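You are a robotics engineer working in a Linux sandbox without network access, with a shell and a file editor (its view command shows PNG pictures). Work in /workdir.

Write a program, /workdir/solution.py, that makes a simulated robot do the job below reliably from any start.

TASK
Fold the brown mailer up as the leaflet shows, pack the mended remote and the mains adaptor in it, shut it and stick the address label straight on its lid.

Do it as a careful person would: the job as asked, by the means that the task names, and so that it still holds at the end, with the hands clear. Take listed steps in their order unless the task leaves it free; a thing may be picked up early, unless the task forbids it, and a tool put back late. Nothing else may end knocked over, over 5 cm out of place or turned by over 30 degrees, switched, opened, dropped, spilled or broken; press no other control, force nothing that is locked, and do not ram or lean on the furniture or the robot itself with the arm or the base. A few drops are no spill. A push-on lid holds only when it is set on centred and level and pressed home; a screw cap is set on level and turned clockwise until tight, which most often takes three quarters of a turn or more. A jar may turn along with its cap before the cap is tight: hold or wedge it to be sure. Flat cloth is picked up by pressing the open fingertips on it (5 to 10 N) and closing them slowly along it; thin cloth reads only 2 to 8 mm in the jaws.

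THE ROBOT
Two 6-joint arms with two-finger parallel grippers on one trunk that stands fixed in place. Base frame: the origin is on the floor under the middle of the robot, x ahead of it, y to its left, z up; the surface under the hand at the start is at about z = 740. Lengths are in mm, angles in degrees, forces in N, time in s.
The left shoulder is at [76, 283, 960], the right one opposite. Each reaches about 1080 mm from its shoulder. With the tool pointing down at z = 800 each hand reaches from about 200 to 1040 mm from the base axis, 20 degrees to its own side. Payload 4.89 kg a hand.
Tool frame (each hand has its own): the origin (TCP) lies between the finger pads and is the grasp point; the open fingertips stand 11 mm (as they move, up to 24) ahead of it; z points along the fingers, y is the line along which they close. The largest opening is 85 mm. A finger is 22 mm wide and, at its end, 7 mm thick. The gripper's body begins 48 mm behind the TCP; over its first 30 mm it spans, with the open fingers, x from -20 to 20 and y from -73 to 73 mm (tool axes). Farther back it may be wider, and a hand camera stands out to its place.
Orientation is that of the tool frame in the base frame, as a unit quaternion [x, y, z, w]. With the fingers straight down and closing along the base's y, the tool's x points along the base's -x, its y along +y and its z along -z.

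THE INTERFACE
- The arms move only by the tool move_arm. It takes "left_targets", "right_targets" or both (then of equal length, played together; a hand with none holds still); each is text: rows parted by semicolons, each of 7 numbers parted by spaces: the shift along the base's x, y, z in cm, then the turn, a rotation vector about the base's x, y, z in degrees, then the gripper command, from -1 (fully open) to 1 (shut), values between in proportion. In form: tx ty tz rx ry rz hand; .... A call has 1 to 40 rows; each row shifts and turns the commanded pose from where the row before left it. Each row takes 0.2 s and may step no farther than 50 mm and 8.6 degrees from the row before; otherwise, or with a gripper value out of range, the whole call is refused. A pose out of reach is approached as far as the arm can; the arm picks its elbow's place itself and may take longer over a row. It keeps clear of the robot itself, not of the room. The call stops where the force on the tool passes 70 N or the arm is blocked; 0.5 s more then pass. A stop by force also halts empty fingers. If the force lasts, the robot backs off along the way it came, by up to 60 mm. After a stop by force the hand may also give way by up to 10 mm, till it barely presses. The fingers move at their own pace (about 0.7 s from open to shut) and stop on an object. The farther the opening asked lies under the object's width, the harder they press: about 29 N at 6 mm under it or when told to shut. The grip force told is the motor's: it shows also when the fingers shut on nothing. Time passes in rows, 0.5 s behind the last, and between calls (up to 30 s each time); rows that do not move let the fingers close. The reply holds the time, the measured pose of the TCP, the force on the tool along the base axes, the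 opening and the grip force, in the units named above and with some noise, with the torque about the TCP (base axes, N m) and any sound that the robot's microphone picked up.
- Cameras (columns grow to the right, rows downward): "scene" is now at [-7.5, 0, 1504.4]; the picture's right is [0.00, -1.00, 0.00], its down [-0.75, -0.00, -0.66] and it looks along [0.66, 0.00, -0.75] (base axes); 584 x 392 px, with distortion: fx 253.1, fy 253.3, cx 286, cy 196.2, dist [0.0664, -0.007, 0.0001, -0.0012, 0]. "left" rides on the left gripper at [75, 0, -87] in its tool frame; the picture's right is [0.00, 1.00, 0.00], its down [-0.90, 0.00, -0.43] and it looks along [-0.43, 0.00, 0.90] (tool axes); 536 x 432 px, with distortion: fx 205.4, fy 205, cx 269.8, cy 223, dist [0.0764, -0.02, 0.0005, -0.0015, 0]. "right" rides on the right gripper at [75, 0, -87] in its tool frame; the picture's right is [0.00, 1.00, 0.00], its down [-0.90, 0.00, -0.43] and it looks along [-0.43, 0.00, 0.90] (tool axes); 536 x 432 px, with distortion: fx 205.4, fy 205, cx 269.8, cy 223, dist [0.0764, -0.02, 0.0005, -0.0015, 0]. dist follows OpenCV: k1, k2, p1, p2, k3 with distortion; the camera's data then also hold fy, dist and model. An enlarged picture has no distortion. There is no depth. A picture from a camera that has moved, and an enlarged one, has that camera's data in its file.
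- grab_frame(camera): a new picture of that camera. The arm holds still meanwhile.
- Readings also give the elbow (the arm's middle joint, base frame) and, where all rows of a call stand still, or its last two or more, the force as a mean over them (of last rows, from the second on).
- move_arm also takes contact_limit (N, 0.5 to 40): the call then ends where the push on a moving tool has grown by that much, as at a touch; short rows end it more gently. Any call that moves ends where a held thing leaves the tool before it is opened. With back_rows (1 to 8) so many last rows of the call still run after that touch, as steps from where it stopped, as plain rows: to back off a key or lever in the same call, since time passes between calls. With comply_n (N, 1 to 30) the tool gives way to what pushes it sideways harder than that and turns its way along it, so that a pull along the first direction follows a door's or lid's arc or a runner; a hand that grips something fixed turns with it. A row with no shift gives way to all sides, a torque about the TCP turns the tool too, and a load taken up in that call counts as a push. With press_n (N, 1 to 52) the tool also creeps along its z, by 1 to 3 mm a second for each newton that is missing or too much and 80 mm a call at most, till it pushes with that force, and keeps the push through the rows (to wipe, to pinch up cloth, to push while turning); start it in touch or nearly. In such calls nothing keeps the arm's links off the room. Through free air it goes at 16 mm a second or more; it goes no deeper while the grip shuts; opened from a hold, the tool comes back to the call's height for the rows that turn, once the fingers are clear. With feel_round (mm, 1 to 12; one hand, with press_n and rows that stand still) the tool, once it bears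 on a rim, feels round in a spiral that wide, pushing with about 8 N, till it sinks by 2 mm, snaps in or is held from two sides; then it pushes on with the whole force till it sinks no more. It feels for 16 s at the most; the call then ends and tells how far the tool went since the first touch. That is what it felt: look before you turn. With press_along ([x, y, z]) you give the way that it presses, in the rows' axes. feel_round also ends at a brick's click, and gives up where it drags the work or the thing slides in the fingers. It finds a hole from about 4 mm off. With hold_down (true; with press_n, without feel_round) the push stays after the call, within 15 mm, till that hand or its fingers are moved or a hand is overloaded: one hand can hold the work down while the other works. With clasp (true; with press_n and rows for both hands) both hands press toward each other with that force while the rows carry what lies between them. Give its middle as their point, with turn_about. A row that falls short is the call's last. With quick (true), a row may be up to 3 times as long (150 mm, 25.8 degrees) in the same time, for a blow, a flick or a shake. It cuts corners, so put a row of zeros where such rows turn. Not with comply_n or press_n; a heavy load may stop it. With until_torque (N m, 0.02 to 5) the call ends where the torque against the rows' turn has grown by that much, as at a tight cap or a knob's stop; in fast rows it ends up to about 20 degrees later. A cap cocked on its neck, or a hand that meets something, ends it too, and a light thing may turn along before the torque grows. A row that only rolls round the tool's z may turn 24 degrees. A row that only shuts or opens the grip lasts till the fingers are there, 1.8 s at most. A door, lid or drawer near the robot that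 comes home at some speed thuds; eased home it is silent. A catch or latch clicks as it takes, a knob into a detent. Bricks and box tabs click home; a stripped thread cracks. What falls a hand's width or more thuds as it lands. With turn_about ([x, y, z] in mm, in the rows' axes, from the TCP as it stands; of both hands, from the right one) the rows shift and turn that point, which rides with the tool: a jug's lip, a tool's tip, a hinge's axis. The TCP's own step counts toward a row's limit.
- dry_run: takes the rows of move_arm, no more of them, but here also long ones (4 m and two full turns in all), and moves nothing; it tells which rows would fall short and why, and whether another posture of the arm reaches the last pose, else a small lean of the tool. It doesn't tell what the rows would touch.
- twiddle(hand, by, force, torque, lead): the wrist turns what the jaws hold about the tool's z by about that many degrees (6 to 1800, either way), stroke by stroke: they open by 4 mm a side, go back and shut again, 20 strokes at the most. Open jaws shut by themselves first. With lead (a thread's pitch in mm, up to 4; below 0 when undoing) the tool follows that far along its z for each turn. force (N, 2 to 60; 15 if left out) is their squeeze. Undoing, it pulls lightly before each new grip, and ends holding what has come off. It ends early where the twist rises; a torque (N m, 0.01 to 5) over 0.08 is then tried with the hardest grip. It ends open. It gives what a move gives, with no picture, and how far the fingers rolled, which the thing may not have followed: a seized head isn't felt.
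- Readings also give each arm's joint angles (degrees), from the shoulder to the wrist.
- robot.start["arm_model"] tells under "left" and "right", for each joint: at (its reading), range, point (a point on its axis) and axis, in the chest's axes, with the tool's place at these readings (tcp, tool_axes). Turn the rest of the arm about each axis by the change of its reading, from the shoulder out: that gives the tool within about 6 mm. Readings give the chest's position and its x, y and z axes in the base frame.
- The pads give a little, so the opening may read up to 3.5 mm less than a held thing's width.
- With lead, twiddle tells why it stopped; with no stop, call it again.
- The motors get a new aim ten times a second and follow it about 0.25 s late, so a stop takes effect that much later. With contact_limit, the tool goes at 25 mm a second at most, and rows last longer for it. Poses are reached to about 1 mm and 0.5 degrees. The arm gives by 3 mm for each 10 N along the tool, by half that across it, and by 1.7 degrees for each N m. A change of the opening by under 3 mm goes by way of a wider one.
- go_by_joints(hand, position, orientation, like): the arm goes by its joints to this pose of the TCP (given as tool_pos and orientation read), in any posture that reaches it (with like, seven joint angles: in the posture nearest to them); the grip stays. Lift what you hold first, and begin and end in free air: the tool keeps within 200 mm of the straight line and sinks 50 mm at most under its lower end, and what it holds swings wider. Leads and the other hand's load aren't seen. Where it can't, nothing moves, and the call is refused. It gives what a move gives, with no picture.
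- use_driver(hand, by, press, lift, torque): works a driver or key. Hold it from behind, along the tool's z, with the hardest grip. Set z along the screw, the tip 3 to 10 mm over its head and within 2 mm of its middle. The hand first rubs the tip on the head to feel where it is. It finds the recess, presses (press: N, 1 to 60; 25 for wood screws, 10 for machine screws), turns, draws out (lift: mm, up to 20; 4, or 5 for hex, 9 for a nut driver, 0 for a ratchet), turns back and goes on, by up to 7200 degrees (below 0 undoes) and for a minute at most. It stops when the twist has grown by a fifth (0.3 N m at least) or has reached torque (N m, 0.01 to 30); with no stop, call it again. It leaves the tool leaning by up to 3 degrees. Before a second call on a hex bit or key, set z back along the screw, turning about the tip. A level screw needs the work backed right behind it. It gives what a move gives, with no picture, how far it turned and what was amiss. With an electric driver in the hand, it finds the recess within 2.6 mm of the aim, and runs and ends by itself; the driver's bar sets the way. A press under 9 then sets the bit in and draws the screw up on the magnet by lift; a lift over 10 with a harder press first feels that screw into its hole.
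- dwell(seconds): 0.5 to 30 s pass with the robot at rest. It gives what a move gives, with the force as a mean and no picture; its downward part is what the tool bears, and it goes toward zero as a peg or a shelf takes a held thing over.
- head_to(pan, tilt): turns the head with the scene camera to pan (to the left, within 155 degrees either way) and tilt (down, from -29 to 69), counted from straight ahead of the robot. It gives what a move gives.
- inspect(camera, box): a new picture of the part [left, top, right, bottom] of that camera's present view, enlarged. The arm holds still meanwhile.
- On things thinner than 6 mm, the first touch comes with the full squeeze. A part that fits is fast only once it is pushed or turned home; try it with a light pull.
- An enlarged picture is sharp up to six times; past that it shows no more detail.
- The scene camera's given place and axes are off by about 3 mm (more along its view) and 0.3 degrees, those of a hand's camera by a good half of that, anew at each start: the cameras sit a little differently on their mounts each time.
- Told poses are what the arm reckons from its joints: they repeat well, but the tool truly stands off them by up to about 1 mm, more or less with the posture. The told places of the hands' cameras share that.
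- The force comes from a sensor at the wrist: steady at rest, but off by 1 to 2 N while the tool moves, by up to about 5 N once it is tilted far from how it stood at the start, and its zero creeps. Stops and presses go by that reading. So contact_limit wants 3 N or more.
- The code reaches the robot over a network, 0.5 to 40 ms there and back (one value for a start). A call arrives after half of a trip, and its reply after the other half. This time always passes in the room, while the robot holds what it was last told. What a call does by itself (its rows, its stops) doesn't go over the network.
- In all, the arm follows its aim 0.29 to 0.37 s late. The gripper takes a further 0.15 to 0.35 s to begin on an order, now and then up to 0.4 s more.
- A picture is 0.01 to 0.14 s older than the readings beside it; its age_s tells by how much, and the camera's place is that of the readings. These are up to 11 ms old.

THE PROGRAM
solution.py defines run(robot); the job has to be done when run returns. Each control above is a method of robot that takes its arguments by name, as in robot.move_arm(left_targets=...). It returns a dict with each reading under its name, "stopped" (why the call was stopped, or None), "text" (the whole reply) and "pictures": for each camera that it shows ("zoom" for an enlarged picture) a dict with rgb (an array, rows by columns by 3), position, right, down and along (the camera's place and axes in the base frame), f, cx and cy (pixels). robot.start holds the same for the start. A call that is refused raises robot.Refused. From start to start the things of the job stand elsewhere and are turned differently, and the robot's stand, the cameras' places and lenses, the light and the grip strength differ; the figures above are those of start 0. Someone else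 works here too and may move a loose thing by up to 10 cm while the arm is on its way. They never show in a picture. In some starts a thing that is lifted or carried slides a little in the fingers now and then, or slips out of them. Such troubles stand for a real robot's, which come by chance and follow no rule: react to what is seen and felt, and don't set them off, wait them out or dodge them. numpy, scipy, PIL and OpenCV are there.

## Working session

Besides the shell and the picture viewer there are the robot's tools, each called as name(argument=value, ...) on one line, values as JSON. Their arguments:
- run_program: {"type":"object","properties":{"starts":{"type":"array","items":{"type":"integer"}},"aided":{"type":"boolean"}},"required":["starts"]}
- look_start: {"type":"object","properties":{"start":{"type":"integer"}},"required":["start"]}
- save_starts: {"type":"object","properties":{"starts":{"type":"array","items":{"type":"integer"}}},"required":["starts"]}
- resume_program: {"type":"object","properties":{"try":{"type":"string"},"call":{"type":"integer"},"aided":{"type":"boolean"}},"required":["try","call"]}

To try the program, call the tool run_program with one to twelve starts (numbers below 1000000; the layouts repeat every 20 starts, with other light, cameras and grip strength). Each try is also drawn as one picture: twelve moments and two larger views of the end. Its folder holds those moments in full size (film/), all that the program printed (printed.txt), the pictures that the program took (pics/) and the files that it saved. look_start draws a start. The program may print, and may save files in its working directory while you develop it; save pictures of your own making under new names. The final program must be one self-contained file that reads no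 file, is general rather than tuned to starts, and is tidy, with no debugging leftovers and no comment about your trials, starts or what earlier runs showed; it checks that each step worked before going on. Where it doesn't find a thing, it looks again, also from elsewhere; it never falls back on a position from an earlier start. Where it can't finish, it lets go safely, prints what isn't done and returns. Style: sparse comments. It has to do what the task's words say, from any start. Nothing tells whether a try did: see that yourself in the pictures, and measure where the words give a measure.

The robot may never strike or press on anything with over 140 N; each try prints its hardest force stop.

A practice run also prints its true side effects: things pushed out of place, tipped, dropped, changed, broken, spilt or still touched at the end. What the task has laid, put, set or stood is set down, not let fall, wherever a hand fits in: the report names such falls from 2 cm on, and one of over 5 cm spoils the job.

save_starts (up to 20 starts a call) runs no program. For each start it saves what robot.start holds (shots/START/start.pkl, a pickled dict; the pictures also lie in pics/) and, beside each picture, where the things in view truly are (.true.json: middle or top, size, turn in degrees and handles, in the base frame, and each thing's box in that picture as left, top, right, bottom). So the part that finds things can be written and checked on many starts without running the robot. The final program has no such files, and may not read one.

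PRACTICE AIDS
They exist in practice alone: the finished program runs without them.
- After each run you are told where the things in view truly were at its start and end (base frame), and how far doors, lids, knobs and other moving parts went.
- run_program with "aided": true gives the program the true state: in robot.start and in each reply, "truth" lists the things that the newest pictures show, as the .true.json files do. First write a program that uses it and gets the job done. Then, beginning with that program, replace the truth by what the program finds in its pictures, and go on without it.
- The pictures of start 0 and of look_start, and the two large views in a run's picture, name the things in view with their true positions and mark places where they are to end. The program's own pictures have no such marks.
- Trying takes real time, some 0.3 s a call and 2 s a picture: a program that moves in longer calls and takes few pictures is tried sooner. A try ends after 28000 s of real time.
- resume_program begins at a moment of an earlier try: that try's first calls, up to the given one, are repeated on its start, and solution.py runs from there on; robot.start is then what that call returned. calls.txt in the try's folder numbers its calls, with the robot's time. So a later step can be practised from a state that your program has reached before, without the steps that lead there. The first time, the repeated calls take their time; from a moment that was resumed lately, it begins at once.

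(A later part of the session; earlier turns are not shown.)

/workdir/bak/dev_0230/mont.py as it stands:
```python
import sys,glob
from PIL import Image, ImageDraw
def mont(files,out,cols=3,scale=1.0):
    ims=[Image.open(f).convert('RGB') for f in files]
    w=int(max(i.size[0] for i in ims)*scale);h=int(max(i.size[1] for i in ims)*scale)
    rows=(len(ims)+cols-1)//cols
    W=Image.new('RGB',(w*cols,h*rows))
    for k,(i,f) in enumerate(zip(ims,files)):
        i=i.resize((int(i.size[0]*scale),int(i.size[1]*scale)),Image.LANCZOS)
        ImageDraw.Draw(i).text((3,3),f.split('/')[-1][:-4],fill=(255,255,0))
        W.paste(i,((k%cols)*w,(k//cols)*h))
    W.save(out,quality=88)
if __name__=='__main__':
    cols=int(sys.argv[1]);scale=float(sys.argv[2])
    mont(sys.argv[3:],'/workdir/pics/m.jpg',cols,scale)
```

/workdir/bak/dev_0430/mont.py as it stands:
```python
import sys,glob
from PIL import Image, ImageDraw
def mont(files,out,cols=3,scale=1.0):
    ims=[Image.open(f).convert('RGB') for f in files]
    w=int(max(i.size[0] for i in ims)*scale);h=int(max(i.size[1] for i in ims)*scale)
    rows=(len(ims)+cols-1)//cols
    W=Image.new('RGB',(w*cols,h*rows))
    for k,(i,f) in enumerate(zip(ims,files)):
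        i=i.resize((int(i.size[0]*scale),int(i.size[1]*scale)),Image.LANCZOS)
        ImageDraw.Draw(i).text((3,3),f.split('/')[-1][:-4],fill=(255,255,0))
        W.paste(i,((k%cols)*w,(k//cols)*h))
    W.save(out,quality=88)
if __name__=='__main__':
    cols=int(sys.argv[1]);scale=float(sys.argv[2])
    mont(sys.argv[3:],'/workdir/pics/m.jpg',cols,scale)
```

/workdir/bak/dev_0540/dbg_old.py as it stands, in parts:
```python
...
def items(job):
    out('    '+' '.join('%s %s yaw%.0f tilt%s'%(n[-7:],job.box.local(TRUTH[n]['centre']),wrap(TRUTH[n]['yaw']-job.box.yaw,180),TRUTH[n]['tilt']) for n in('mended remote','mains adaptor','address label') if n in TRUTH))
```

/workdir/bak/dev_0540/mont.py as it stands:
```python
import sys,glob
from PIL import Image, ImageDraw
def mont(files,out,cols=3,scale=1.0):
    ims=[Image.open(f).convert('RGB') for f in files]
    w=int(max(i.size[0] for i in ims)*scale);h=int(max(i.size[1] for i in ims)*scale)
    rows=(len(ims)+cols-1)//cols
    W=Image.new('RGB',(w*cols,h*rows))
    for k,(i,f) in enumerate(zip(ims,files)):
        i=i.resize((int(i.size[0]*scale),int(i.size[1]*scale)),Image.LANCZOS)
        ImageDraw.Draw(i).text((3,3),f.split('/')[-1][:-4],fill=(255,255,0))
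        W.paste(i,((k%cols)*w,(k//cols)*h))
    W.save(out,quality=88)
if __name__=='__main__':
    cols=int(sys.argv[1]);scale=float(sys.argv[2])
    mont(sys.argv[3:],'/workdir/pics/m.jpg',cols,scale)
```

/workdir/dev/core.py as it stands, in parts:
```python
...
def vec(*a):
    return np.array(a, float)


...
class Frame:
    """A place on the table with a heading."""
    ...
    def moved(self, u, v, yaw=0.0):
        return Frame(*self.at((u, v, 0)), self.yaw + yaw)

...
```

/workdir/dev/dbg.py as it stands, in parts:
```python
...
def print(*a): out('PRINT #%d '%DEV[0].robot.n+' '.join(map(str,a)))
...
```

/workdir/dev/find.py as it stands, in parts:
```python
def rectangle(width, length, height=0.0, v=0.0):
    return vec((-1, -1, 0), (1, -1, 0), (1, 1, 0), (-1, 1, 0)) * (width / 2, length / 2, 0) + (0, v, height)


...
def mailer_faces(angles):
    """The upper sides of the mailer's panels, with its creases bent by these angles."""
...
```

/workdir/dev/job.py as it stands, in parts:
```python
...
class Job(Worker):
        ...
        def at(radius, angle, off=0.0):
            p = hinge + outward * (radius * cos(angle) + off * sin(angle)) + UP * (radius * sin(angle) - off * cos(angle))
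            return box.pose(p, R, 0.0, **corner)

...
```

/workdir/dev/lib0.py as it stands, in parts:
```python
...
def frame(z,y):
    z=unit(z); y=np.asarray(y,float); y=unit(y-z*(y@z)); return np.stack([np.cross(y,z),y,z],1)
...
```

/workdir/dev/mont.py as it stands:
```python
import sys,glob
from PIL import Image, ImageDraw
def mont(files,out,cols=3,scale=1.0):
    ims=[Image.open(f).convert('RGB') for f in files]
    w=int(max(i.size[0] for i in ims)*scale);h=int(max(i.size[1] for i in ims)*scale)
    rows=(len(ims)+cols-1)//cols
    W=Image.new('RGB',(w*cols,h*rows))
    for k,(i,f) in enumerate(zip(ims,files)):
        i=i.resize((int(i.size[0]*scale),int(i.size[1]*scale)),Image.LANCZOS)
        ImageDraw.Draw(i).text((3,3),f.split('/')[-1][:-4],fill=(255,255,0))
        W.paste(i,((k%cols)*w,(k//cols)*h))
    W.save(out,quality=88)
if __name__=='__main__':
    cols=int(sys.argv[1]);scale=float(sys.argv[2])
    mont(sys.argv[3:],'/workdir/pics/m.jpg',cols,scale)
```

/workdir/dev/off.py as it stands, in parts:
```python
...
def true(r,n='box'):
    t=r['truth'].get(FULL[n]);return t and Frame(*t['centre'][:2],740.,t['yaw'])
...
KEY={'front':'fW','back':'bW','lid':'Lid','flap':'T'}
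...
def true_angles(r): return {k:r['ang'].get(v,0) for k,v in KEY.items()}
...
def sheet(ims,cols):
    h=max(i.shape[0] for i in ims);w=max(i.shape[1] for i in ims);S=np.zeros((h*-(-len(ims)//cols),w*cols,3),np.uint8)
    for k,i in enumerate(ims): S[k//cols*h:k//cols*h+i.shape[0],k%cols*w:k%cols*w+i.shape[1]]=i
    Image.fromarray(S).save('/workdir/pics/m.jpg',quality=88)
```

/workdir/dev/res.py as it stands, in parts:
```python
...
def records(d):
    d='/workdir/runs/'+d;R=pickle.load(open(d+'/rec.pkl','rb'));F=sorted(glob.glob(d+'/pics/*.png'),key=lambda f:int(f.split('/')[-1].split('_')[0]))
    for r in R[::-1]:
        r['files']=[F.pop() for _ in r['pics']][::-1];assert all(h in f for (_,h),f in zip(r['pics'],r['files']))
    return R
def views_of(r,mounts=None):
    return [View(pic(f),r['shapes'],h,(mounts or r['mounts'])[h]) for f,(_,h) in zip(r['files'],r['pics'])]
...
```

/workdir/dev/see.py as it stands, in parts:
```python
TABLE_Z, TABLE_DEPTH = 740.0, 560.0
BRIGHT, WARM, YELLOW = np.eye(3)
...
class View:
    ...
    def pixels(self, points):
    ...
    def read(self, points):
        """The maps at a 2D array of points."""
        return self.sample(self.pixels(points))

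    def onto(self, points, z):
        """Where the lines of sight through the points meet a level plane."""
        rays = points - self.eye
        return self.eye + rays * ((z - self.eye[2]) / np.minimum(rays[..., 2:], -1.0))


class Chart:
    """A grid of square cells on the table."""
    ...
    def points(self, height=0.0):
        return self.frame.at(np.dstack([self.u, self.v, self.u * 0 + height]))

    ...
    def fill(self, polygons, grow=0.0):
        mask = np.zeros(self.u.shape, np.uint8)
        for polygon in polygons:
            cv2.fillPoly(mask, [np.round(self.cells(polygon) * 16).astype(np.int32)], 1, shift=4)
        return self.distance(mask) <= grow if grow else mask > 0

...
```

```bash
cd /workdir/dev; cat job.py
```

```text
PACKING = {'remote': (27, 17, 3), 'adaptor': (-19, -4, 9)}
LID_HINGE, LID_TOP, LABEL_PLACE = vec(10, 62, 66.5), 66.5, (20, 2)


class Job(Worker):
    def begin(self, work, ready, pin, newtons, brace=(0, 0)):
        """One hand pins the mailer down while the other waits over its first pose."""
        keep = HAND[-SIDE[work]]
        self.travel({work: self.box.carry(ready), keep: self.box.carry(pin)})
        self.fix()
        self.arms.settle(work, self.over(self.box.carry(ready), 90 + ready.p[2] / 2))
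        self.hold(keep, self.box.carry(pin), newtons, brace)
        self.fix([work])

    def watch(self, hand, off, height):
        """A pose from which a hand sees the box from its own side."""
        return self.lookout(hand, Frame(*self.box.o, self.site.table.yaw).moved(SIDE[hand] * off, 0), height)

    def confirm(self, angles):
        """Looks whether the creases stay bent."""
        self.angles.update(angles)
        self.overview()

    def lift_edge(self, hand, R, hinge, outward, length, thrust):
        """Breaks a crease by pushing on the panel's edge and raising it by friction."""
        arms, box = self.arms, self.box
        hinge, outward = vec(*hinge, 1.5), vec(*outward, 0)
        inward = -box.R @ outward
        corner = dict(x=-11.0 * np.sign(R[:, 0] @ outward), y=-4.3 * np.sign(round(R[2, 1], 2)))

        def at(radius, angle, off=0.0):
            p = hinge + outward * (radius * cos(angle) + off * sin(angle)) + UP * (radius * sin(angle) - off * cos(angle))
            return box.pose(p, R, 0.0, **corner)

        arms.settle(hand, at(length + 8, 0, -6), 10)
        if arms.touch(hand, at(length + 8, 0, 7)):
            hinge[2] += arms.pose(hand).p[2] - at(length, 0, 1.5).p[2]
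        radius, sink = length - thrust * GIVE * 0.6, 2.5
        arms.move({hand: at(length + 7, 0, 0.5)})
        zero = arms.force(hand)
        for _ in range(6):
            arms.move({hand: at(radius, 0, sink)}, 3)
            force = (zero - arms.force(hand)) @ inward
            high = arms.pose(hand).p[2] - at(length, 0, 1.5).p[2]
            if high > 0.7:
                sink += high
                arms.move({hand: [at(radius + force / 3 + 1, 0, sink - high)] * 2})
            elif force > thrust - 2:
                break
            radius -= max(0.0, thrust - force) * GIVE * 1.1
        self.follow()
        shift = (arms.pose(hand).p - at(length, 0).p) @ box.R @ outward
        if abs(shift) > 9:
            raise Slip('the finger did not meet the edge')
        radius = length + (arms.aim[hand].p - arms.pose(hand).p) @ box.R @ outward
        box.o -= inward * shift
        arms.move({hand: [at(radius, a, sink) for a in range(3, 43, 3)]})
        if (zero - arms.force(hand)) @ inward < thrust / 4:
            raise Slip('the finger lost the edge')
        arms.move({hand: [at(length + 2, 42), at(length + 6, 20, 3), at(length + 6, 0, -3)]}, 10)
        self.follow()

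    def beneath(self, R, hinge, outward, length, angle):
        """The pose in which the side of the finger bears a raised panel's edge."""
        hinge, outward = vec(*hinge, 1.5), vec(*outward, 0)
        slope = R[:, 2] @ outward / R[2, 2]
        edge = hinge + (outward * cos(angle) + UP * sin(angle)) * length + outward * 1.5 * sin(angle)
        depth = min(edge[2] - 5 - 22 * abs(slope), np.interp(angle, (20, 70), (20, 12)))
        return self.box.pose(edge - (UP + outward * slope) * depth, R, 0.0, x=-11.0 * np.sign(R[:, 0] @ outward))

    def fold_over(self, hand, R, hinge, outward, length, to):
        """Pushes a raised panel over and keeps it there till the crease has set."""
        arms, box = self.arms, self.box
        root, out = vec(*hinge, 1.5), vec(*outward, 0)

        def under(angle):
            return self.beneath(R, hinge, outward, length, angle)

        def upon(angle):
            normal = out * sin(angle) - UP * cos(angle)
            stand = 1.5 + 11 * abs(normal @ R[:, 0]) + 4.3 * abs(normal @ R[:, 1])
            return box.pose(root + (out * cos(angle) + UP * sin(angle)) * (length - 19) + normal * stand, R)

        arms.move({hand: under(15).shifted(box.R @ out * 8)}, 15)
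        sweep = [under(a) for a in range(15, 76, 6)] + [upon(a) for a in np.linspace(90, to, 8)]
        arms.move({hand: sweep}, 10)
        arms.wait(6)
        arms.move({hand: sweep[:9:-1] + [under(0.6 * to - 15)]}, 15)
        self.follow()

    def crease_wing(self, side):
        hand, R = HAND[side], attitude(-2 * side, 0, CAMERA[side])
        wing = (89.3 * side, 192), (side, 0), 55.7
        pin = HERE.pose((-25 * side, 192, 3), attitude(-20 * side, 0, CAMERA[-side]), x=11)
        self.begin(hand, HERE.pose((164 * side, 192, 0), R), pin, 26, (4 * side, 0))
        self.lift_edge(hand, R, *wing, 11)
        self.fold_over(hand, attitude(8 * side, 0, CAMERA[side]), *wing, 160)
        self.confirm({('wing', side): 92})

    def crease_flap(self):
        R, flap = attitude(-22, -2, 90), ((0, 238.5), (0, 1), 58)
        self.begin('left', HERE.pose((0, 315, 0), R), stance(0, 145, 3, 22, 0, 90), 34, (0, 8))
        self.lift_edge('left', R, *flap, 16)
        self.fold_over('left', R, *flap, 93)
        self.confirm({'flap': 53})

    def raise_back(self):
        """Leads the back wall by the lid's wing. Both creases are softened first, so that the lid can be bent back out of the way."""
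        arms = self.arms

        def on_wing(wall, lid, gap=0.0, frame=None):
            pads = vec(89.3, 59 + 65 * cos(wall), 1.5 + 65 * sin(wall)) + turn(x=lid) @ vec(0, 55, 26)
            return (frame or self.box).pose(pads, attitude(0, 22 - lid, 90), gap, z=tip_reach(0) - tip_reach(gap) - 18)

        self.begin('right', on_wing(0, 0, 40, HERE), HERE.pose((-25, -25, 3), attitude(-15, -25, 90), x=11), 34)
        arms.settle('right', on_wing(0, 0, 40), 10)
        self.pinch('right', 'wing')
        for seconds, *turns in ((3, (0, 0), (0, 82)), (3, (0, 82), (0, 5), (80, 80)),
                                (7, (80, 80), (50, 45), (36, 20), (34, 5), (40, 0), (60, 0), (90, 15), (120, 30), (140, 40), (158, 48)),
                                (0.5, (158, 48), (90, 25))):
            arms.move({'right': [on_wing(*x) for x in between(turns, 6)]}, 10)
            arms.wait(seconds)
        self.let_go('right', 40, 60)
        self.follow()
        self.confirm({'back': 80, 'lid': -60, ('ear', -1, 1): -18, ('ear', 1, 1): -18})

    def raise_front(self):
        R = attitude(-15, 2, 90)
        self.begin('left', HERE.pose((22, -143, 0), R), HERE.pose((48, 20, 3), attitude(22, 0, 180), x=11), 38, (0, -9))
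        self.lift_edge('left', R, (22, -59), (0, -1), 65, 15)
        self.fold_over('left', attitude(-20, -12, 90), (-35, -59), (0, -1), 65, 149)
        self.confirm({'front': 85, ('ear', -1, -1): -10, ('ear', 1, -1): -10})

    def fold_ear(self, side, end):
        arms, hand = self.arms, HAND[side]
        up, inner = vec(0, end * cos(85), sin(85)), vec(0, -end * sin(85), cos(85))

        def on_ear(angle, gap=0.0, height=34.0):
            along = vec(side * cos(angle), 0, 0) + inner * sin(angle)
            p = vec(97.4 * side, 59 * end, 1.5) + along * 45 + up * (height + tip_reach(0) - tip_reach(gap))
            return self.box.pose(p, attitude(0, 5 * end, 90 + side * end * (90 - angle)), gap)

        self.travel({hand: on_ear(-8, 55)}, 85 if end < 0 else 110)
        arms.settle(hand, on_ear(-8, 55), 10)
        self.pinch(hand, 'ear')
        arms.move({hand: [on_ear(a) for a in np.linspace(-8, 150, 28)]}, 12)
        arms.wait(6)
        arms.move({hand: [on_ear(a) for a in np.linspace(150, 88, 9)]})
        if arms.gap(hand) < 1.5:
            raise Slip('the ear slipped out of the fingers')
        arms.grip(hand, 24)
        arms.move({hand: on_ear(88, 24, 85)})
        self.follow()
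        self.angles['ear', side, end] = 88

    def raise_side(self, side):
        """Breaks the side wall's three creases and curls it up against the ears."""
        arms, hand = self.arms, HAND[side]
        R, panel = attitude(-2 * side, 0, CAMERA[side]), ((169 * side, 0), (side, 0), 66)

        def behind(u, w):
            return self.box.pose((u * side, 0, w), attitude(20 * side, 0, CAMERA[side]), x=-11)

        self.travel({hand: self.box.pose((254 * side, 0, 0), R)}, 85)
        self.lift_edge(hand, R, *panel, 9)
        sweep = [self.beneath(attitude(4 * side, 0, CAMERA[side]), *panel, a) for a in range(12, 55, 6)]
        arms.move({hand: sweep[0].shifted(self.box.R @ vec(8 * side, 0, 0))}, 15)
        arc = [behind(*p) for p in ((195, 52), (186, 64), (176, 82), (150, 97), (115, 106), (82, 105), (66, 92), (62, 78))]
        arms.move({hand: sweep + arc}, 10)
        self.angles.update({('wall', side): 40, ('top', side): 12, ('inner', side): 30})
        arms.move({hand: [behind(75, 105), behind(120, 110), behind(205, 90)]}, 20)
        self.follow()

    def lock_side(self, side):
        """Gathers the wall between the fingers and draws it down till its tabs click. The palm then seats it."""
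        arms, hand = self.arms, HAND[side]

        def astride(u, w, gap, out=0.0, ahead=42.0):
            return self.box.pose((u * side, ahead * 0.57, w), attitude(out * side, -ahead, 90), gap, y=-side * gap / 2)

        arms.move({hand: astride(200, 58, 52, 45, 0)})
        zero, arms.clicks = arms.force(hand), 0
        gather = (140, 58, 52, 45, 0), (113, 52, 52, 42, 0), (103.5, 56, 50, 20, 0), (103, 56, 46, 0, 0), (103, 46, 42, 0, 0), (103, 27, 34), (103, 27, 27)
        arms.move({hand: [astride(*p) for p in gather]}, 8)
        # The hand rises while it shuts, or the tabs would jam on the floor.
        for p in (103, 29, 21), (103, 31, 17), (103, 33, 13.5), (103, 34, 10), (97.5, 35, 0):
            arms.move({hand: [astride(*p)] * 2}, 4)
        height, presses = 28.0, 0
        for _ in range(14):
            arms.move({hand: [astride(97.5, height, 0)] * 3}, 4)
            lack = 40 - (arms.force(hand) - zero)[2]
            height -= min(4.0, lack * GIVE)
            presses += lack < 5
            if presses == 4:
                break
        arms.wait(4)
        self.tabs[side] += arms.clicks
        arms.grip(hand, 20)
        arms.move({hand: [astride(107, 45, 22), astride(107, 85, 22, 0, 30)]}, 12)
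        self.follow()
        if self.tabs[side] < 2:
            raise Slip('the tabs did not click')

    def fold_side(self, side):
        pin = HERE.pose((-40 * side, 0, 3), attitude(-22 * side, 0, CAMERA[-side]), x=11)
        self.begin(HAND[side], stance(170 * side, -60, 100, 0, 0, CAMERA[side]), pin, 26)
        for end in (-1, 1):
            if self.angles['ear', side, end] < 45:
                self.fold_ear(side, end)
        if ('wall', side) not in self.angles:
            self.raise_side(side)
        self.lock_side(side)
        self.confirm({(part, side): 90 for part in ('wall', 'top', 'inner')} | {'front': 87, 'back': 85, 'lid': -60})

    def pack(self, name):
        v, lean, floor = PACKING[name]

        def inside(grip):
            return self.box.carry(grip.pose(attitude(0, -lean, CAMERA[SIDE[grip.hand]]), (0, v, floor + grip.width / 2 * sin(lean))))

        def merit(grip):
            return min(self.grasps(grip, [self.site.items[name]])[0][0], self.site.room(grip.hand, inside(grip))[1], 15)

        grip = max(self.grips(name), key=merit)
        if not self.load:
            self.pick(grip)
        other = HAND[-SIDE[grip.hand]]
        self.travel({grip.hand: inside(grip).opened(0), other: self.watch(other, 260, 300)})
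        self.check_load()
        self.fix()
        self.set_down(inside(grip), 9)
        del self.site.items[name]
        self.overview()

    def raise_lid(self):
        """Leaves the lid about upright: by its wing if it lies back, by its flap if it has sprung open again."""
        arms = self.arms

        def behind_flap(lid):
            return self.box.pose(LID_HINGE + turn(x=lid) @ vec(0, 155.5, 41) - UP * 22, attitude(0, 0, 90), x=-11)

        def on_wing(lid, gap=0.0, frame=None):
            return (frame or self.box).pose(vec(89.3, 64.7, 66.3) + turn(x=lid) @ vec(0, 68, 24), attitude(0, 45 - lid, 90), gap)

        self.begin('right', on_wing(25, 40, HERE), stance(-107, -10, 67, -15, 0, 0), 22)
        if self.angles['lid'] < -30:
            arms.settle('right', on_wing(25, 40), 10)
            self.pinch('right', 'wing')
            arms.move({'right': [on_wing(a) for a in np.linspace(25, 102, 16)] + [on_wing(102)] * 3 + [on_wing(90)]}, 10)
            self.let_go('right', 30, 60)
        elif self.angles['lid'] > 15:
            path = [behind_flap(a) for a in np.linspace(87 + self.angles['lid'], 45, 18)]
            start = path[0].shifted(self.box.R @ vec(0, -30, 0))
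            self.travel({'right': start})
            arms.settle('right', start, 10)
            arms.move({'right': path}, 12)
            arms.wait(6)
            arms.move({'right': path[:-9:-1]}, 12)
        self.angles['lid'] = -10

    def shut_lid(self):
        """The front finger leads the tuck flap in behind the front wall, then the rear one presses the lid home."""
        arms = self.arms

        def on_flap(lid, flap, radius, lean):
            p = LID_HINGE + turn(x=lid) @ (vec(0, 114.5, 0) + turn(x=flap) @ vec(0, radius, -1.5))
            return self.box.pose(p, attitude(0, lean, 180), 60, y=30)

        def on_lid(lid, radius, lean):
            return self.box.pose(LID_HINGE + turn(x=lid) @ vec(0, radius, -1.5), attitude(0, lean, 180), 85, y=-42.5)

        self.raise_lid()
        stops = ((55, 55, 35, 10), (83, 58, 36, 8), (119, 72, 38, -3), (141, 98, 40, -15), (145, 117, 40, -14), (153, 115, 35, -7), (161, 112, 28, -4))
        path = [on_flap(*x) for x in between(stops, 5)]
        self.travel({'right': path[0]})
        arms.settle('right', path[0], 10)
        if arms.move({'right': path}, 10, contact_limit=12):
            raise Slip('the tuck flap did not go in')
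        arms.move({'right': [on_lid(*x) for x in between(((163, 54, 0), (165, 56, 12), (176, 76, 15)), 3)]}, 10)
        arms.touch('right', on_lid(190, 76, 15), 10)
        arms.wait(7)
        arms.move({'right': arms.aim['right'].shifted(UP * 40)}, 10)
        self.confirm({'back': 90, 'front': 86, 'lid': 90, 'flap': 90})

    def on_label(self, label, height, corner, twist, radius, angle, tilt=None, gap=0.0, finger=0):
        """A pose on the label's loose front strip, which hinges 15 mm before its middle."""
        R = attitude(0, (angle if tilt is None else tilt) - 90, twist)
        p = corner, -15.3 - radius * cos(angle), height + radius * sin(angle)
        return label.pose(p, R, gap, y=finger * np.sign(R[2, 1]) * gap / 2)

    def peel_label(self):
        """Lifts a corner of the label and draws it off. Returns which corner is held, and how."""
        arms, site = self.arms, self.site
        self.travel(self.alone('right', self.lookout('right', site.label.moved(0, -20), 190)), 190)
        fit = Fit(self.look(['right']), site.label, [LABEL], [0], BRIGHT, (7, 4, 3))
        if not fit.share() > 0.7:
            site.label = find_label(self.look_over(site.label.o, 260, 330), site.table) or site.label
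            raise Slip('the label is not where it was')
        label = site.label = fit.frame

        def room(corner, twist, top):
            poses = [self.on_label(label, 75.2, corner, twist, *p) for p in ((60, 35), (20, 35), (20, top), (110, top))]
            poses += [self.on_label(self.box.moved(*LABEL_PLACE), LID_TOP + up, corner, twist, 20, 35) for up in (0, 110)]
            return min(site.room('right', stack(poses), False)[1].min(), 20) + top / 10 + corner / 8

        corner, twist, top = max(itertools.product((-36, 36), (0, 180), (90, 82, 75)), key=lambda way: room(*way))
        at = lambda *args: self.on_label(label, 75.2, corner, twist, *args)
        self.travel({'right': at(45, -12, 35, 22, -1)}, 130)
        for pose in (at(45, -12, 35, 22, -1), at(21, -18, 35, 22, -1), at(20, 35, 35, 22)):
            arms.settle('right', pose, 5)
        arms.grip('right', 0)
        arms.move({'right': [at(20, a) for a in np.linspace(35, top, 12)]}, 4)
        start, zero = arms.aim['right'], arms.force('right')
        for up, roll in ((2, 0), (4, 3), (7, 4), (12, 4), (100, 0)):
            Q = turn(*label.R @ vec(0, -roll * np.sign(corner), 0))
            arms.move({'right': Pose(start.p + UP * up, Q @ start.R, 0)}, 3)
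            if up == 12 and (zero - arms.force('right'))[2] > 8:
                arms.move({'right': start}, 3)
                raise Slip('the label would not come off')
        return corner, twist

    def stick_label(self):
        arms = self.arms
        corner, twist = self.peel_label()

        def arc(angle):
            return self.box.moved(*LABEL_PLACE).pose((corner, 46 - 78.5 * cos(angle), LID_TOP + 78.5 * sin(angle)), attitude(0, -55, twist))

        self.travel({'right': arc(52), 'left': self.watch('left', 230, 260)}, 190)
        self.fix(['left'])
        at = lambda *args: self.on_label(self.box.moved(*LABEL_PLACE), LID_TOP, corner, twist, *args)
        arms.move({'right': arc(52)}, 15)
        arms.move({'right': [arc(a) for a in (44, 35, 25, 15)] + [at(20, 35)]}, 3)
        arms.move({'right': [at(20, 35, 35, 10, -1)] * 4})
        self.let_go('right', 10, 45)
        self.look(['left'])

    def press_label(self):
        arms, label = self.arms, self.box.moved(*LABEL_PLACE)
        R = attitude(0, 0, 90)
        self.travel(self.alone('right', label.pose((0, 0, LID_TOP), R)), 120)
        for v, u in itertools.product((31, 0, -31), (-31, 0, 31)):
            above = label.pose((u, v, LID_TOP + (8 if v >= 0 else 25)), R)
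            arms.move({'right': [self.over(arms.aim['right'], above.p[2] - 24 - TABLE_Z), above]}, 15)
            arms.touch('right', label.pose((u, v, LID_TOP - 8), R), 7)
            arms.wait(0.5)
        self.overview()

    def steps(self):
        return [(0, 'crease the right wing', self.crease_wing, 1), (0, 'crease the left wing', self.crease_wing, -1),
                (1, 'crease the tuck flap', self.crease_flap), (2, 'raise the back wall', self.raise_back),
                (3, 'raise the front wall', self.raise_front), (4, 'lock the right side', self.fold_side, 1),
                (5, 'lock the left side', self.fold_side, -1), (6, 'pack the remote', self.pack, 'remote'),
                (6, 'pack the adaptor', self.pack, 'adaptor'), (6, 'shut the lid', self.shut_lid),
                (6, 'stick the label on', self.stick_label), (6, 'press the label down', self.press_label)]

    def attempt(self, stage, what, step, *args):
        for _ in range(4):
            try:
                if not self.load or stage < 6:
                    self.make_room(stage)
                return step(*args)
            except Slip as slip:
                print('Trying again to %s: %s.' % (what, slip))
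                self.withdraw()
                self.overview()
        raise Trouble('it did not work in four tries')


def run(robot):
    job = Job(robot)
    steps = job.steps()
    try:
        job.survey()
        while steps:
            job.attempt(*steps[0])
            steps.pop(0)
    except (Trouble, Slip, robot.Refused) as trouble:
        print('Stopped: %s. Not done: %s.' % (trouble, ', '.join(step[1] for step in steps)))
        job.withdraw()
```

```bash
cd /workdir/dev; cat dbg.py res.py off.py fake.py d.sh mk.sh x.py
```

```text
import pickle,sys,time,traceback
np.set_printoptions(precision=1,suppress=True,linewidth=200)
SHORT={'right':'R','left':'L','front':'f','back':'b','ear':'E','wall':'W','inner':'i','outer':'o','top':'t','lid':'Lid','wing':'w','tuck':'T','flap':''}
TRUTH={};ANG={};SEEN={};FULL={'remote':'mended remote','adaptor':'mains adaptor','label':'address label','box':'brown mailer'};REC=[];DEV=[None]
def out(s,f='log.txt'):
    s=re.sub(r' +',' ',s).replace('[ ','[').replace(' ]',']');open(f,'a').write(s+'\n')
    if f=='log.txt': out('** '+s,'detail.txt')
def where(k=3):
    f=sys._getframe();names=[]
    while f and f.f_code.co_name!='run': names.append(f.f_code.co_name);f=f.f_back
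    return '/'.join([n for n in names[::-1] if n not in('attempt','g','where','move','_play','confirm','begin','look','look_over','wait','fit_mailer','<listcomp>','slow','fit_item','__init__','note')][-k:])
def thing(n):
    t=TRUTH.get(FULL[n]);return t and Frame(*t['centre'][:2],740.,t['yaw'])
def err(f,n,per=360):
    t=thing(n);return '%s%+.1f'%(f.local(t.o)[:2],wrap(t.yaw-f.yaw,per)) if t and f else '-'
class Spy:
    def __init__(s,r):
        s.r=r;s.start=r.start;s.Refused=r.Refused;s.n=0;s.see(r.start);s.t=0
    def see(s,r):
        for t in r.get('truth') or []:
            was=TRUTH.get(t['name'])
            if was and t['name'] in FULL.values() and np.linalg.norm(vec(*was['centre'])-t['centre'])>9 and 'drag' not in where(9) and not(DEV[0] and DEV[0].load) and not(t['name'].startswith('addr') and 'label' in where(9)):
                out('  JUMP #%d %s %s %s->%s yaw %s->%s'%(s.n,where(),t['name'],was['centre'],t['centre'],was['yaw'],t['yaw']))
            TRUTH[t['name']]=t
            if 'now' in t and t['name'].startswith('brown'): ANG[''.join(SHORT[w] for w in t['name'].split()[2:])]=t['now']
    def __getattr__(s,k):
        f=getattr(s.r,k)
        def g(**kw):
            r=f(**kw);s.n+=1;s.see(r);job=DEV[0]
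            if 'time_s' not in r: return r
            s.t=r['time_s'];o='#%d t%.0f %s'%(s.n,s.t,where())
            b=job.box or HERE
            for h in HANDS:
                if h+'_targets' in kw or job.holder and job.holder[0]==h:
                    R=Rotation.from_quat(r[h+'_orientation']).as_matrix();gap=min(85,r[h+'_finger_gap'])
                    o+=' %s%s F%s g%.1f'%(h[0],b.local(r[h+'_tool_pos']+R[:,2]*tip_reach(gap)),np.round(vec(*r[h+'_wrist_force'])@b.R).astype(int),gap)
            if thing('box'): o+=' box'+err(b,'box')
            for q,v in sorted(ANG.items()):
                if abs(v-SEEN.get(q,0))>1.4: o+=' %s=%.0f'%(q,v);SEEN[q]=v
            if job.load and FULL[job.load.name] in TRUTH:
                h=job.load.hand;R=Rotation.from_quat(r[h+'_orientation']).as_matrix();t=TRUTH[FULL[job.load.name]]
                o+=' load%s tilt%s'%((vec(*t['centre'])-r[h+'_tool_pos'])@R,t['tilt'])
            if 'label' in where(9) and FULL['label'] in TRUTH:
                t=TRUTH[FULL['label']];o+=' lab%s%+.0f/%s z%s'%(b.local(t['centre']),wrap(t['yaw']-b.yaw),t['tilt'],t['foot_top_z'])
            if r.get('stopped'): o+=' STOP '+r['stopped'][11:70]
            out(o+' '+r.get('heard',''),'detail.txt')
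            if r.get('stopped') and 'left the tool' not in r['stopped'] and 'touch' not in where(): out('  !STOP #%d %s %s'%(s.n,where(),r['stopped'][:110]))
            if 'thud' in r.get('heard',''): out('  !HEARD #%d %s %s'%(s.n,where(),r['heard']))
            for q in r:
                if 'short' in q or 'reach' in q: out('  !#%d %s %s: %s'%(s.n,where(),q[:50],str(r[q])[:100]))
            return r
        return g
SUBST=True;T0=time.time()
class Dev(Job):
    def look(s,hands=HANDS):
        views=super().look(hands);n=s.robot.n
        REC.append(dict(where=where(9),pics=[(n-len(hands)+1+k,h) for k,h in enumerate(hands)],shapes=s.arms.shapes(),mounts=dict(s.mounts),angles=dict(s.angles),
            box=s.box and (*s.box.o,s.box.yaw),table=(*s.site.table.o,s.site.table.yaw),truth=dict(TRUTH),ang=dict(ANG),
            tools={h:(s.arms.pose(h).p,s.arms.pose(h).R,s.arms.gap(h)) for h in HANDS},load=s.load and vars(s.load)))
        pickle.dump(REC,open('rec.pkl','wb'));return views
    def fit_mailer(s,views,guess,**k):
        fit=super().fit_mailer(views,guess,**k);o='%s #%d t%.0f %s>%s %.2f/%d'%(where(2),s.robot.n,s.robot.t,err(guess,'box'),err(fit.frame,'box'),fit.share(),len(fit.found));t=thing('box')
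        if SUBST and t and s.box and guess.offset(t,100)<14 and (fit.frame.offset(t,100)>5 or fit.share()<.76):
            o+=' SUBST?'
        out(o,'log.txt' if 'SUBST' in o or not fit.share()>.8 or not t or fit.frame.offset(t,100)>4 or not s.box else 'detail.txt');return fit
    def survey(s):
        super().survey();site=s.site
        out('survey %s mounts %s %s'%(' '.join(n[0]+err(f,n,360 if n=='label' else 180) for n,f in [*site.items.items(),('label',site.label)]),s.mounts['left'],s.mounts['right']))
    def attempt(s,stage,what,*a):
        super().attempt(stage,what,*a)
        now={k:round(v) for k,v in ANG.items()};ch=' '.join('%s=%d'%(k,v) for k,v in now.items() if abs(v-s.last.get(k,0))>4);s.last=now
        out('== %s #%d t%.0f %s'%(what,s.robot.n,s.robot.t,ch));out('wall %.0f'%(time.time()-T0),'detail.txt');out('grip %s %s'%(s.arms.reply['left_grip_force'],s.arms.reply['right_grip_force']),'detail.txt')
        if stage==6 and thing('box'): out('   '+' '.join('%s%s%+.0f/%s'%(n[0],thing('box').local(TRUTH[FULL[n]]['centre']),wrap(thing(n).yaw-thing('box').yaw),TRUTH[FULL[n]]['tilt']) for n in('remote','adaptor','label') if thing(n)))
    last={}
    def drag(s,places):
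        was=s.box;super().drag(places);out('drag #%d by %s%+.0f left %s%+.1f'%(s.robot.n,was.local(places[-1].o)[:2],wrap(places[-1].yaw-was.yaw),places[-1].local(s.box.o)[:2],wrap(s.box.yaw-places[-1].yaw)))
    def park(s,name,zone):
        super().park(name,zone);out('parked #%d %s %s'%(s.robot.n,name,err(s.site.items[name],name,180)))
_fit_item=fit_item
def fit_item(views,guess,name):
    fit=_fit_item(views,guess,name);out('  %s %s %s %.2f/%d'%(where(1),name,err(fit.frame,name,180),fit.share(),len(fit.found)),'log.txt' if not fit.share()>.7 else 'detail.txt');return fit
def print(*a): out('PRINT #%d '%DEV[0].robot.n+' '.join(map(str,a)))
_run=run;_Job=Job
def Job(robot):
    DEV[0]=Dev(Spy(robot));return DEV[0]
def run(robot):
    try: _run(robot)
    except Exception: out(traceback.format_exc()[-900:])

import json,glob
from PIL import Image
def pic(f):
    p=json.load(open(f[:-4]+'.json'));p['rgb']=np.array(Image.open(f).convert('RGB'));return p
def records(d):
    d='/workdir/runs/'+d;R=pickle.load(open(d+'/rec.pkl','rb'));F=sorted(glob.glob(d+'/pics/*.png'),key=lambda f:int(f.split('/')[-1].split('_')[0]))
    for r in R[::-1]:
        r['files']=[F.pop() for _ in r['pics']][::-1];assert all(h in f for (_,h),f in zip(r['pics'],r['files']))
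    return R
def views_of(r,mounts=None):
    return [View(pic(f),r['shapes'],h,(mounts or r['mounts'])[h]) for f,(_,h) in zip(r['files'],r['pics'])]
def restore(robot,chain,holder=None):
    """chain: [(run folder, last call)], oldest first"""
    job=Job(robot);recs=[]
    for d,call in chain:
        recs+=[(d,r) for r in records(d) if r['pics'][-1][0]<=call]
    job.robot.n=call;r=recs[-1][1]
    job.site=site=Site(Frame(*r['table']));job.mounts=r['mounts'];job.angles=dict(r['angles'])
    TRUTH.update(recs[1][1]['truth']);site.label=thing('label');site.items={n:thing(n) for n in ITEMS}
    site.map([v for d,q in recs[:2] for v in views_of(q,job.mounts)])
    TRUTH.update(r['truth']);ANG.update(r['ang']);job.box=thing('box');job.robot.see(robot.start)
    site.items={n:thing(n) for n in ITEMS if np.linalg.norm(thing(n).o-job.box.o)>70}
    for h in HANDS:
        if job.arms.gap(h)<5: job.arms.aim[h].gap=0
    if holder: job.holder=holder,job.arms.tip(holder)
    return job
def go_on(job,first):
    for step in job.steps()[first:]: job.attempt(*step)
def run(robot):
    try: test(robot)
    except Exception: out(traceback.format_exc()[-900:])
# offline access to recorded looks
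import sys,pickle,time
sys.path.insert(0,'/workdir/dev')
exec(''.join(open('/workdir/dev/%s.py'%n).read() for n in('core','see','find','plan','work','job','res')))
from mont import mont
np.set_printoptions(precision=1,suppress=True,linewidth=200)
FULL={'remote':'mended remote','adaptor':'mains adaptor','label':'address label','box':'brown mailer'}
def true(r,n='box'):
    t=r['truth'].get(FULL[n]);return t and Frame(*t['centre'][:2],740.,t['yaw'])
def err(f,t,per=360): return '%s%+.1f'%(f.local(t.o)[:2],wrap(t.yaw-f.yaw,per)) if t and f else '-'
KEY={'front':'fW','back':'bW','lid':'Lid','flap':'T'}
for s_,n_ in((-1,'L'),(1,'R')): KEY.update({('wing',s_):n_+'Lidw',('wall',s_):n_+'oW',('top',s_):n_+'Wt',('inner',s_):n_+'iW',('ear',s_,-1):n_+'fE',('ear',s_,1):n_+'bE'})
def true_angles(r): return {k:r['ang'].get(v,0) for k,v in KEY.items()}
def draw(f,view,frame=None,faces=(),scale=2,crop=None):
    im=cv2.resize(np.array(Image.open(f).convert('RGB')),None,fx=scale,fy=scale,interpolation=cv2.INTER_CUBIC)
    for face in faces:
        o=np.vstack([np.linspace(a,b,5) for a,b in zip(face,np.roll(face,-1,0))])
        cv2.polylines(im,[np.round(((view.pixels(frame.at(o))+.5)*scale-.5)*16).astype(np.int32)],True,(0,255,0),1,cv2.LINE_AA,4)
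    if crop:
        c=(view.pixels(frame.at((0,20,40)))*scale).astype(int);im=np.pad(im,((crop,crop),(crop,crop),(0,0)))[max(0,c[1]):max(0,c[1])+2*crop,max(0,c[0]):max(0,c[0])+2*crop]
    return im
def sheet(ims,cols):
    h=max(i.shape[0] for i in ims);w=max(i.shape[1] for i in ims);S=np.zeros((h*-(-len(ims)//cols),w*cols,3),np.uint8)
    for k,i in enumerate(ims): S[k//cols*h:k//cols*h+i.shape[0],k%cols*w:k%cols*w+i.shape[1]]=i
    Image.fromarray(S).save('/workdir/pics/m.jpg',quality=88)
from data import *
import re,time,traceback
src=''.join(open('/workdir/dev/%s.py'%n).read() for n in('core','see','find','plan','work','job'))
src=re.sub(r"raise Slip\(.*","pass",src).replace('GIVE = 0.25','GIVE = 0.0').replace("self.load = None\n            self.seek","return\n            self.seek")
exec(src)
np.set_printoptions(precision=0,suppress=True,linewidth=200)
T=pickle.load(open('/workdir/dev/tables.pkl','rb'))
def fr(t): return Frame(*t['centre'][:2],740,t['yaw'])
class Fake:
    Refused=KeyboardInterrupt
    def __init__(s,n):
        st=start(n);s.P={h:Pose(st[h+'_tool_pos'],Rotation.from_quat(st[h+'_orientation']).as_matrix(),85) for h in HANDS};s.rec=[];s.stage='';s.start=s.rep();s.t=0
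    def rep(s):
        r={'stopped':None,'text':''}
        for h,p in s.P.items():
            r.update({h+'_tool_pos':p.p.copy(),h+'_orientation':Rotation.from_matrix(p.R).as_quat(),h+'_finger_gap':p.gap,h+'_wrist_force':[0,0,0],h+'_ft_torque':[0,0,0]})
        return r
    def move_arm(s,**k):
        rows={h:[list(map(float,r.split())) for r in k[h+'_targets'].split(';')] for h in HANDS if h+'_targets' in k}
        assert len({len(r) for r in rows.values()})==1
        f=sys._getframe();names=[]
        while f: names.append(f.f_code.co_name);f=f.f_back
        tag='/'.join([n for n in names[::-1] if n not in('<module>','attempt','go','move','_play','move_arm','confirm','look_over','begin')][-3:])
        for i in range(len(next(iter(rows.values())))):
            for h in rows:
                r=rows[h][i];p=s.P[h];assert np.linalg.norm(r[:3])<=5 and np.linalg.norm(r[3:6])<=8.6,(r,tag)
                s.P[h]=Pose(p.p+np.array(r[:3])*10,turn(*r[3:6])@p.R,(1-r[6])*42.5)
            s.t+=max(.2,np.linalg.norm(r[:3])*.4*('contact_limit' in k));s.rec.append((tag,dict(s.P)))
        s.t+=.5
        return s.rep()
    def dwell(s,seconds): s.t+=seconds;return s.rep()
class OK:
    def __init__(s,views,frame,*a,**k): s.frame=frame
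    def share(s): return 1.
Fit=OK
def go(n):
    f=Fake(n);job=Job(f);job.look=lambda hands=0:[]
    tr=truth(n);site=job.site=Site(Frame(*T[n]));table=site.table
    job.rise(HANDS,320);job.look_over(table.at((410,215,0)),420,380);job.look_over(table.at((390,215,0)),260,380,(0,180))
    site.label=fr(tr['address label']);site.items={'remote':fr(tr['mended remote']),'adaptor':fr(tr['mains adaptor'])};job.box=fr(tr['brown mailer'])
    p=f'/workdir/runs/048_start{n}/survey.pkl'
    if glob.glob(p):
        D=pickle.load(open(p,'rb'));site.map([View(D[c],D['shapes'],c) for c in HANDS])
    else:
        m=site.chart.fill([site.table.at(rectangle(420,200)+(765,460,0))]);site.tall=site.clutter=site.chart.distance(m)
    ev=[]
    for name in ('drag','park'):
        def w(*a,g=getattr(job,name),name=name): ev.append(name[0]+str(k));return g(*a)
        setattr(job,name,w)
    try:
        for k,step in enumerate(job.steps()): job.attempt(*step)
    except Trouble as e: print(n,'TROUBLE',step[1],e,f.rec[-1][0])
    S={h:stack([P[h] for _,P in f.rec]) for h in HANDS};bad={}
    for h in HANDS: S[h].gap=30
    (a,l),(b,r)=(site.room(h,S[h],False) for h in HANDS);sp=np.minimum(spacing(a[:,15:],b),spacing(a,b[:,15:]))
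    for k,(tag,_) in enumerate(f.rec):
        for key,v in (('L',l[k]),('R',r[k]),('S',sp[k])):
            if v<3: bad[tag+':'+key]=min(bad.get(tag+':'+key,99),int(v))
    print(n,'t%d'%f.t,' '.join(ev),bad,flush=True)
    return job,f
if __name__=='__main__':
    for n in map(int,sys.argv[1:]): go(n)
#!/bin/bash
# usage: d.sh folder-glob [grep pattern] [max lines]: compact detail log without the idle holder
cd /workdir/runs; for d in $1; do echo "== $d"; grep -E "${2:-.}" $d/detail.txt | sed -E 's/ t[0-9]+ / /; s/[lr]\[[^]]*\] F\[[^]]*\] g0\.0 ([lr]\[)/\1/; s/\(right hand\)|\(left hand\)//' | cut -c1-${W:-170} | head -${3:-40}; done
#!/bin/bash
# usage: mk.sh [extra files]   (dbg for the logging wrapper)
cd /workdir/dev; cat core.py see.py find.py plan.py work.py job.py $(for f in "$@"; do echo $f.py; done) > ../solution.py; python3 -c "import ast;ast.parse(open('../solution.py').read())"; wc -l ../solution.py

def test(robot):
    job=restore(robot,[('056_start7',407)]);arms=job.arms
    move=arms.move
    def slow(paths,step=40.,**k):
        p=paths.get('right')
        if 'shut_lid' in where(1) and isinstance(p,list) and len(p)>12:
            for i in range(0,len(p),4):
                r=move({'right':p[i:i+4]},step,**k)
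                if r: return r
            return None
        return move(paths,step,**k)
    arms.move=slow
    rl=job.raise_lid
    job.confirm=lambda a:None
    for off in (-30,-6):
        def raise_lid():
            rl();job.box=job.box.moved(0,off)
        job.raise_lid=raise_lid
        try: job.shut_lid()
        except Slip as e: out(str(e))
        job.withdraw();job.box=thing('box');job.angles['lid']=45
        job.look_over(job.box.at((0,40,0)),260,300)
        out(str(ANG))
        if ANG['Lid']>85: break
```

```bash
cd /workdir/dev; ls ../runs | awk -F_ '{print $1}' | uniq -c | tail -16 | tr '\n' ';'; cat > t11.py <<'E'
from off import *
import glob
def paint(view,frame,faces):
    m=np.zeros(view.maps.shape[:2],np.uint8)
    for face in faces:
        o=np.vstack([np.linspace(a,b,4) for a,b in zip(face,np.roll(face,-1,0))])
        cv2.fillPoly(m,[np.round(view.pixels(frame.at(o))*16).astype(np.int32)],1,shift=4)
    return m
for d in sorted(glob.glob('/workdir/runs/056_*')+glob.glob('/workdir/runs/049_*')):
    d=d.split('/')[-1]
    try: R=records(d)
    except Exception as e: print(d,e);continue
    ov=[r for r in R if 'overview' in r['where']]
    if not ov: continue
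    r=ov[len(ov)//2];o=''
    for v in views_of(r):
        m=paint(v,true(r),mailer_faces(true_angles(r)));T=Frame(*r['table'])
        t=paint(v,T,[rectangle(900,540)+(460,280,0)])
        ok=np.isfinite(v.maps[...,0])
        card=v.maps[(cv2.erode(m,np.ones((5,5)))>0)&ok];wood=v.maps[(t>0)&(cv2.dilate(m,np.ones((5,5)))==0)&ok]
        np.set_printoptions(precision=2)
        o+=' | Yc%s Yw%s Wc%.2f Ww%.2f'%(np.percentile(card[:,2],(5,50,95)),np.percentile(wood[:,2],(20,50,90)),np.median(card[:,1]),np.median(wood[:,1]))
    print(d,len(ov),o)
E
python3 t11.py
```

```text
      1 046;     10 047;      9 048;      3 049;      1 050;      1 051;      1 052;      1 053;      2 054;      4 055;      8 056;      1 057;      1 058;      1 059;      1 060;      1 061;049_start0 16  | Yc[0.08 0.11 0.15] Yw[-0.    0.01  0.04] Wc0.65 Ww0.64 | Yc[0.09 0.11 0.13] Yw[0.01 0.02 0.04] Wc0.60 Ww0.59
049_start3 15  | Yc[0.05 0.07 0.08] Yw[-0.01 -0.    0.01] Wc0.37 Ww0.42 | Yc[0.07 0.09 0.1 ] Yw[0.   0.01 0.03] Wc0.40 Ww0.45
049_start7 11  | Yc[0.08 0.1  0.11] Yw[0.01 0.02 0.04] Wc0.52 Ww0.54 | Yc[0.09 0.11 0.14] Yw[0.01 0.03 0.05] Wc0.51 Ww0.52
056_start1 16  | Yc[0.11 0.13 0.16] Yw[0.04 0.05 0.07] Wc0.59 Ww0.59 | Yc[0.1  0.11 0.13] Yw[0.02 0.03 0.05] Wc0.59 Ww0.59
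056_start12 13  | Yc[0.07 0.1  0.13] Yw[-0.01  0.01  0.03] Wc0.56 Ww0.61 | Yc[0.1  0.12 0.14] Yw[0.02 0.03 0.05] Wc0.53 Ww0.57
056_start15 12  | Yc[0.06 0.08 0.11] Yw[-0.01 -0.    0.02] Wc0.52 Ww0.53 | Yc[0.09 0.11 0.14] Yw[0.01 0.03 0.05] Wc0.48 Ww0.48
056_start18 14  | Yc[0.04 0.06 0.08] Yw[-0.03 -0.02 -0.  ] Wc0.42 Ww0.45 | Yc[0.05 0.07 0.08] Yw[-0.02 -0.01  0.  ] Wc0.45 Ww0.48
056_start2 15  | Yc[0.08 0.1  0.13] Yw[0.01 0.02 0.04] Wc0.47 Ww0.48 | Yc[0.07 0.09 0.11] Yw[-0.01  0.01  0.03] Wc0.47 Ww0.49
056_start3 14  | Yc[0.05 0.07 0.08] Yw[-0.01 -0.    0.01] Wc0.38 Ww0.41 | Yc[0.07 0.09 0.1 ] Yw[0.   0.02 0.03] Wc0.41 Ww0.45
056_start6 15  | Yc[0.09 0.12 0.16] Yw[0.02 0.04 0.06] Wc0.60 Ww0.61 | Yc[0.08 0.11 0.12] Yw[0.01 0.02 0.04] Wc0.60 Ww0.62
056_start7 13  | Yc[0.09 0.1  0.12] Yw[0.01 0.02 0.03] Wc0.54 Ww0.55 | Yc[0.09 0.11 0.14] Yw[0.01 0.03 0.05] Wc0.53 Ww0.52
```

```bash
cd /workdir/dev; cat > sil.py <<'E'
class Silhouette:
    """Tells card from wood by its colour, and matches the mailer's shape to that."""

    def __init__(self, views, table):
        self.views, self.chart = views, Chart(table, (0, 0), (850, 760), 2.5)
        yellows = [view.read(self.chart.points()) @ YELLOW for view in views]
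        self.cards = [np.nan_to_num(np.clip((y - np.nanpercentile(y[self.chart.v < TABLE_DEPTH], 35) - 0.045) / 0.025, -1, 1)) for y in yellows]

    def score(self, frame, angles):
        faces = [frame.at(face) for face in mailer_faces(angles)]
        return sum(card[self.chart.fill([view.onto(face, TABLE_Z) for face in faces])].sum() for view, card in zip(self.views, self.cards))

    def place(self, frame, angles):
        for step in (50, 25, 12, 6, 3):
            for _ in range(8):
                near = [frame] + [frame.moved(*step * k * way) for way in np.diag((1, 1, 0.3)) for k in (-1, 1)]
                frame = max(near, key=lambda place: self.score(place, angles))
                if frame is near[0]:
                    break
        return frame
E
cat > t12.py <<'E'
from off import *
exec(open('sil.py').read())
import glob
S=sys.argv[1:]
for d in S:
    R=records(d);print('==',d);ims=[]
    ov=[r for r in R if 'overview' in r['where'] and 'drag' not in r['where']]
    for r in ov:
        V=views_of(r);T=Frame(*r['table']);t0=time.time();s=Silhouette(V,T);A=true_angles(r);f=true(r)
        w=r['where'];names={'crease_wing':[('wing',1),('wing',-1)],'crease_flap':['flap'],'raise_back':['back','lid'],'raise_front':['front'],'fold_side':[('wall',1),('wall',-1)],'shut_lid':['lid'],'press':['lid']}
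        o=''
        for k,ns in names.items():
            if k in w:
                for n in ns:
                    a=np.arange(-90,150,6.);sc=vec(*[s.score(f,{**r['angles'],n:x}) for x in a]);best=a[sc.argmax()];pl=a[sc>sc.max()-30]
                    o+=' %s true %.0f est %.0f [%.0f..%.0f] vs0 %.0f'%(KEY[n],A[n],best,pl.min(),pl.max(),sc.max()-sc[15])
        print(r['pics'][0][0],w[-26:],o,'%.1fs'%(time.time()-t0))
        ims.append(np.uint8(np.dstack([np.hstack(s.cards)[::-1]*127+128]*3)))
    sheet(ims[:12],3)
E
python3 t12.py 056_start1 056_start18 056_start3 | cut -c1-170
```

```text
== 056_start1
143 crease_wing/overview  RLidw true 95 est 102 [96..144] vs0 1299 LLidw true 0 est 0 [-12..6] vs0 0 0.3s
173 crease_wing/overview  RLidw true 95 est 102 [96..102] vs0 1306 LLidw true 94 est 90 [90..90] vs0 700 0.3s
207 crease_flap/overview  T true 53 est 60 [54..60] vs0 466 0.2s
241 raise_back/overview  bW true 83 est 78 [78..78] vs0 8826 Lid true -66 est -66 [-66..-66] vs0 10899 0.3s
273 raise_front/overview  fW true 85 est 84 [84..84] vs0 4026 0.2s
338 fold_side/overview  RoW true 90 est 90 [90..90] vs0 2126 LoW true 0 est 0 [0..0] vs0 0 0.3s
419 fold_side/overview  RoW true 90 est 90 [90..96] vs0 1972 LoW true 90 est 90 [90..90] vs0 1604 0.3s
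445 pack/overview  0.1s
466 overview  0.0s
492 pack/overview  0.0s
536 shut_lid/overview  Lid true 91 est 84 [78..126] vs0 6962 0.2s
595 press_label/overview  Lid true 91 est 78 [78..78] vs0 6688 0.2s
== 056_start18
168 crease_wing/overview  RLidw true 94 est 96 [96..96] vs0 1226 LLidw true 0 est 0 [-6..12] vs0 0 0.3s
198 crease_wing/overview  RLidw true 94 est 96 [96..96] vs0 1198 LLidw true 94 est 96 [96..102] vs0 626 0.3s
232 crease_flap/overview  T true 53 est 48 [30..60] vs0 603 0.2s
266 raise_back/overview  bW true 83 est 78 [78..78] vs0 8524 Lid true -67 est -66 [-66..-66] vs0 9984 0.3s
297 raise_front/overview  fW true 84 est 84 [84..84] vs0 3882 0.2s
361 fold_side/overview  RoW true 90 est 96 [90..102] vs0 1979 LoW true 0 est 0 [0..0] vs0 0 0.3s
425 overview  0.0s
464 overview  0.0s
502 overview  0.1s
537 overview  0.0s
== 056_start3
118 crease_wing/overview  RLidw true 95 est 102 [96..102] vs0 793 LLidw true 0 est 0 [-6..6] vs0 0 0.3s
147 crease_wing/overview  RLidw true 95 est 96 [96..102] vs0 820 LLidw true 94 est 96 [96..96] vs0 639 0.3s
179 crease_flap/overview  T true 53 est 48 [36..60] vs0 238 0.2s
257 raise_back/overview  bW true 83 est 78 [78..78] vs0 8107 Lid true -68 est -66 [-72..-66] vs0 9667 0.3s
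289 raise_front/overview  fW true 85 est 84 [84..84] vs0 4443 0.2s
368 overview  0.0s
407 overview  0.0s
449 overview  0.0s
485 overview  0.0s
```

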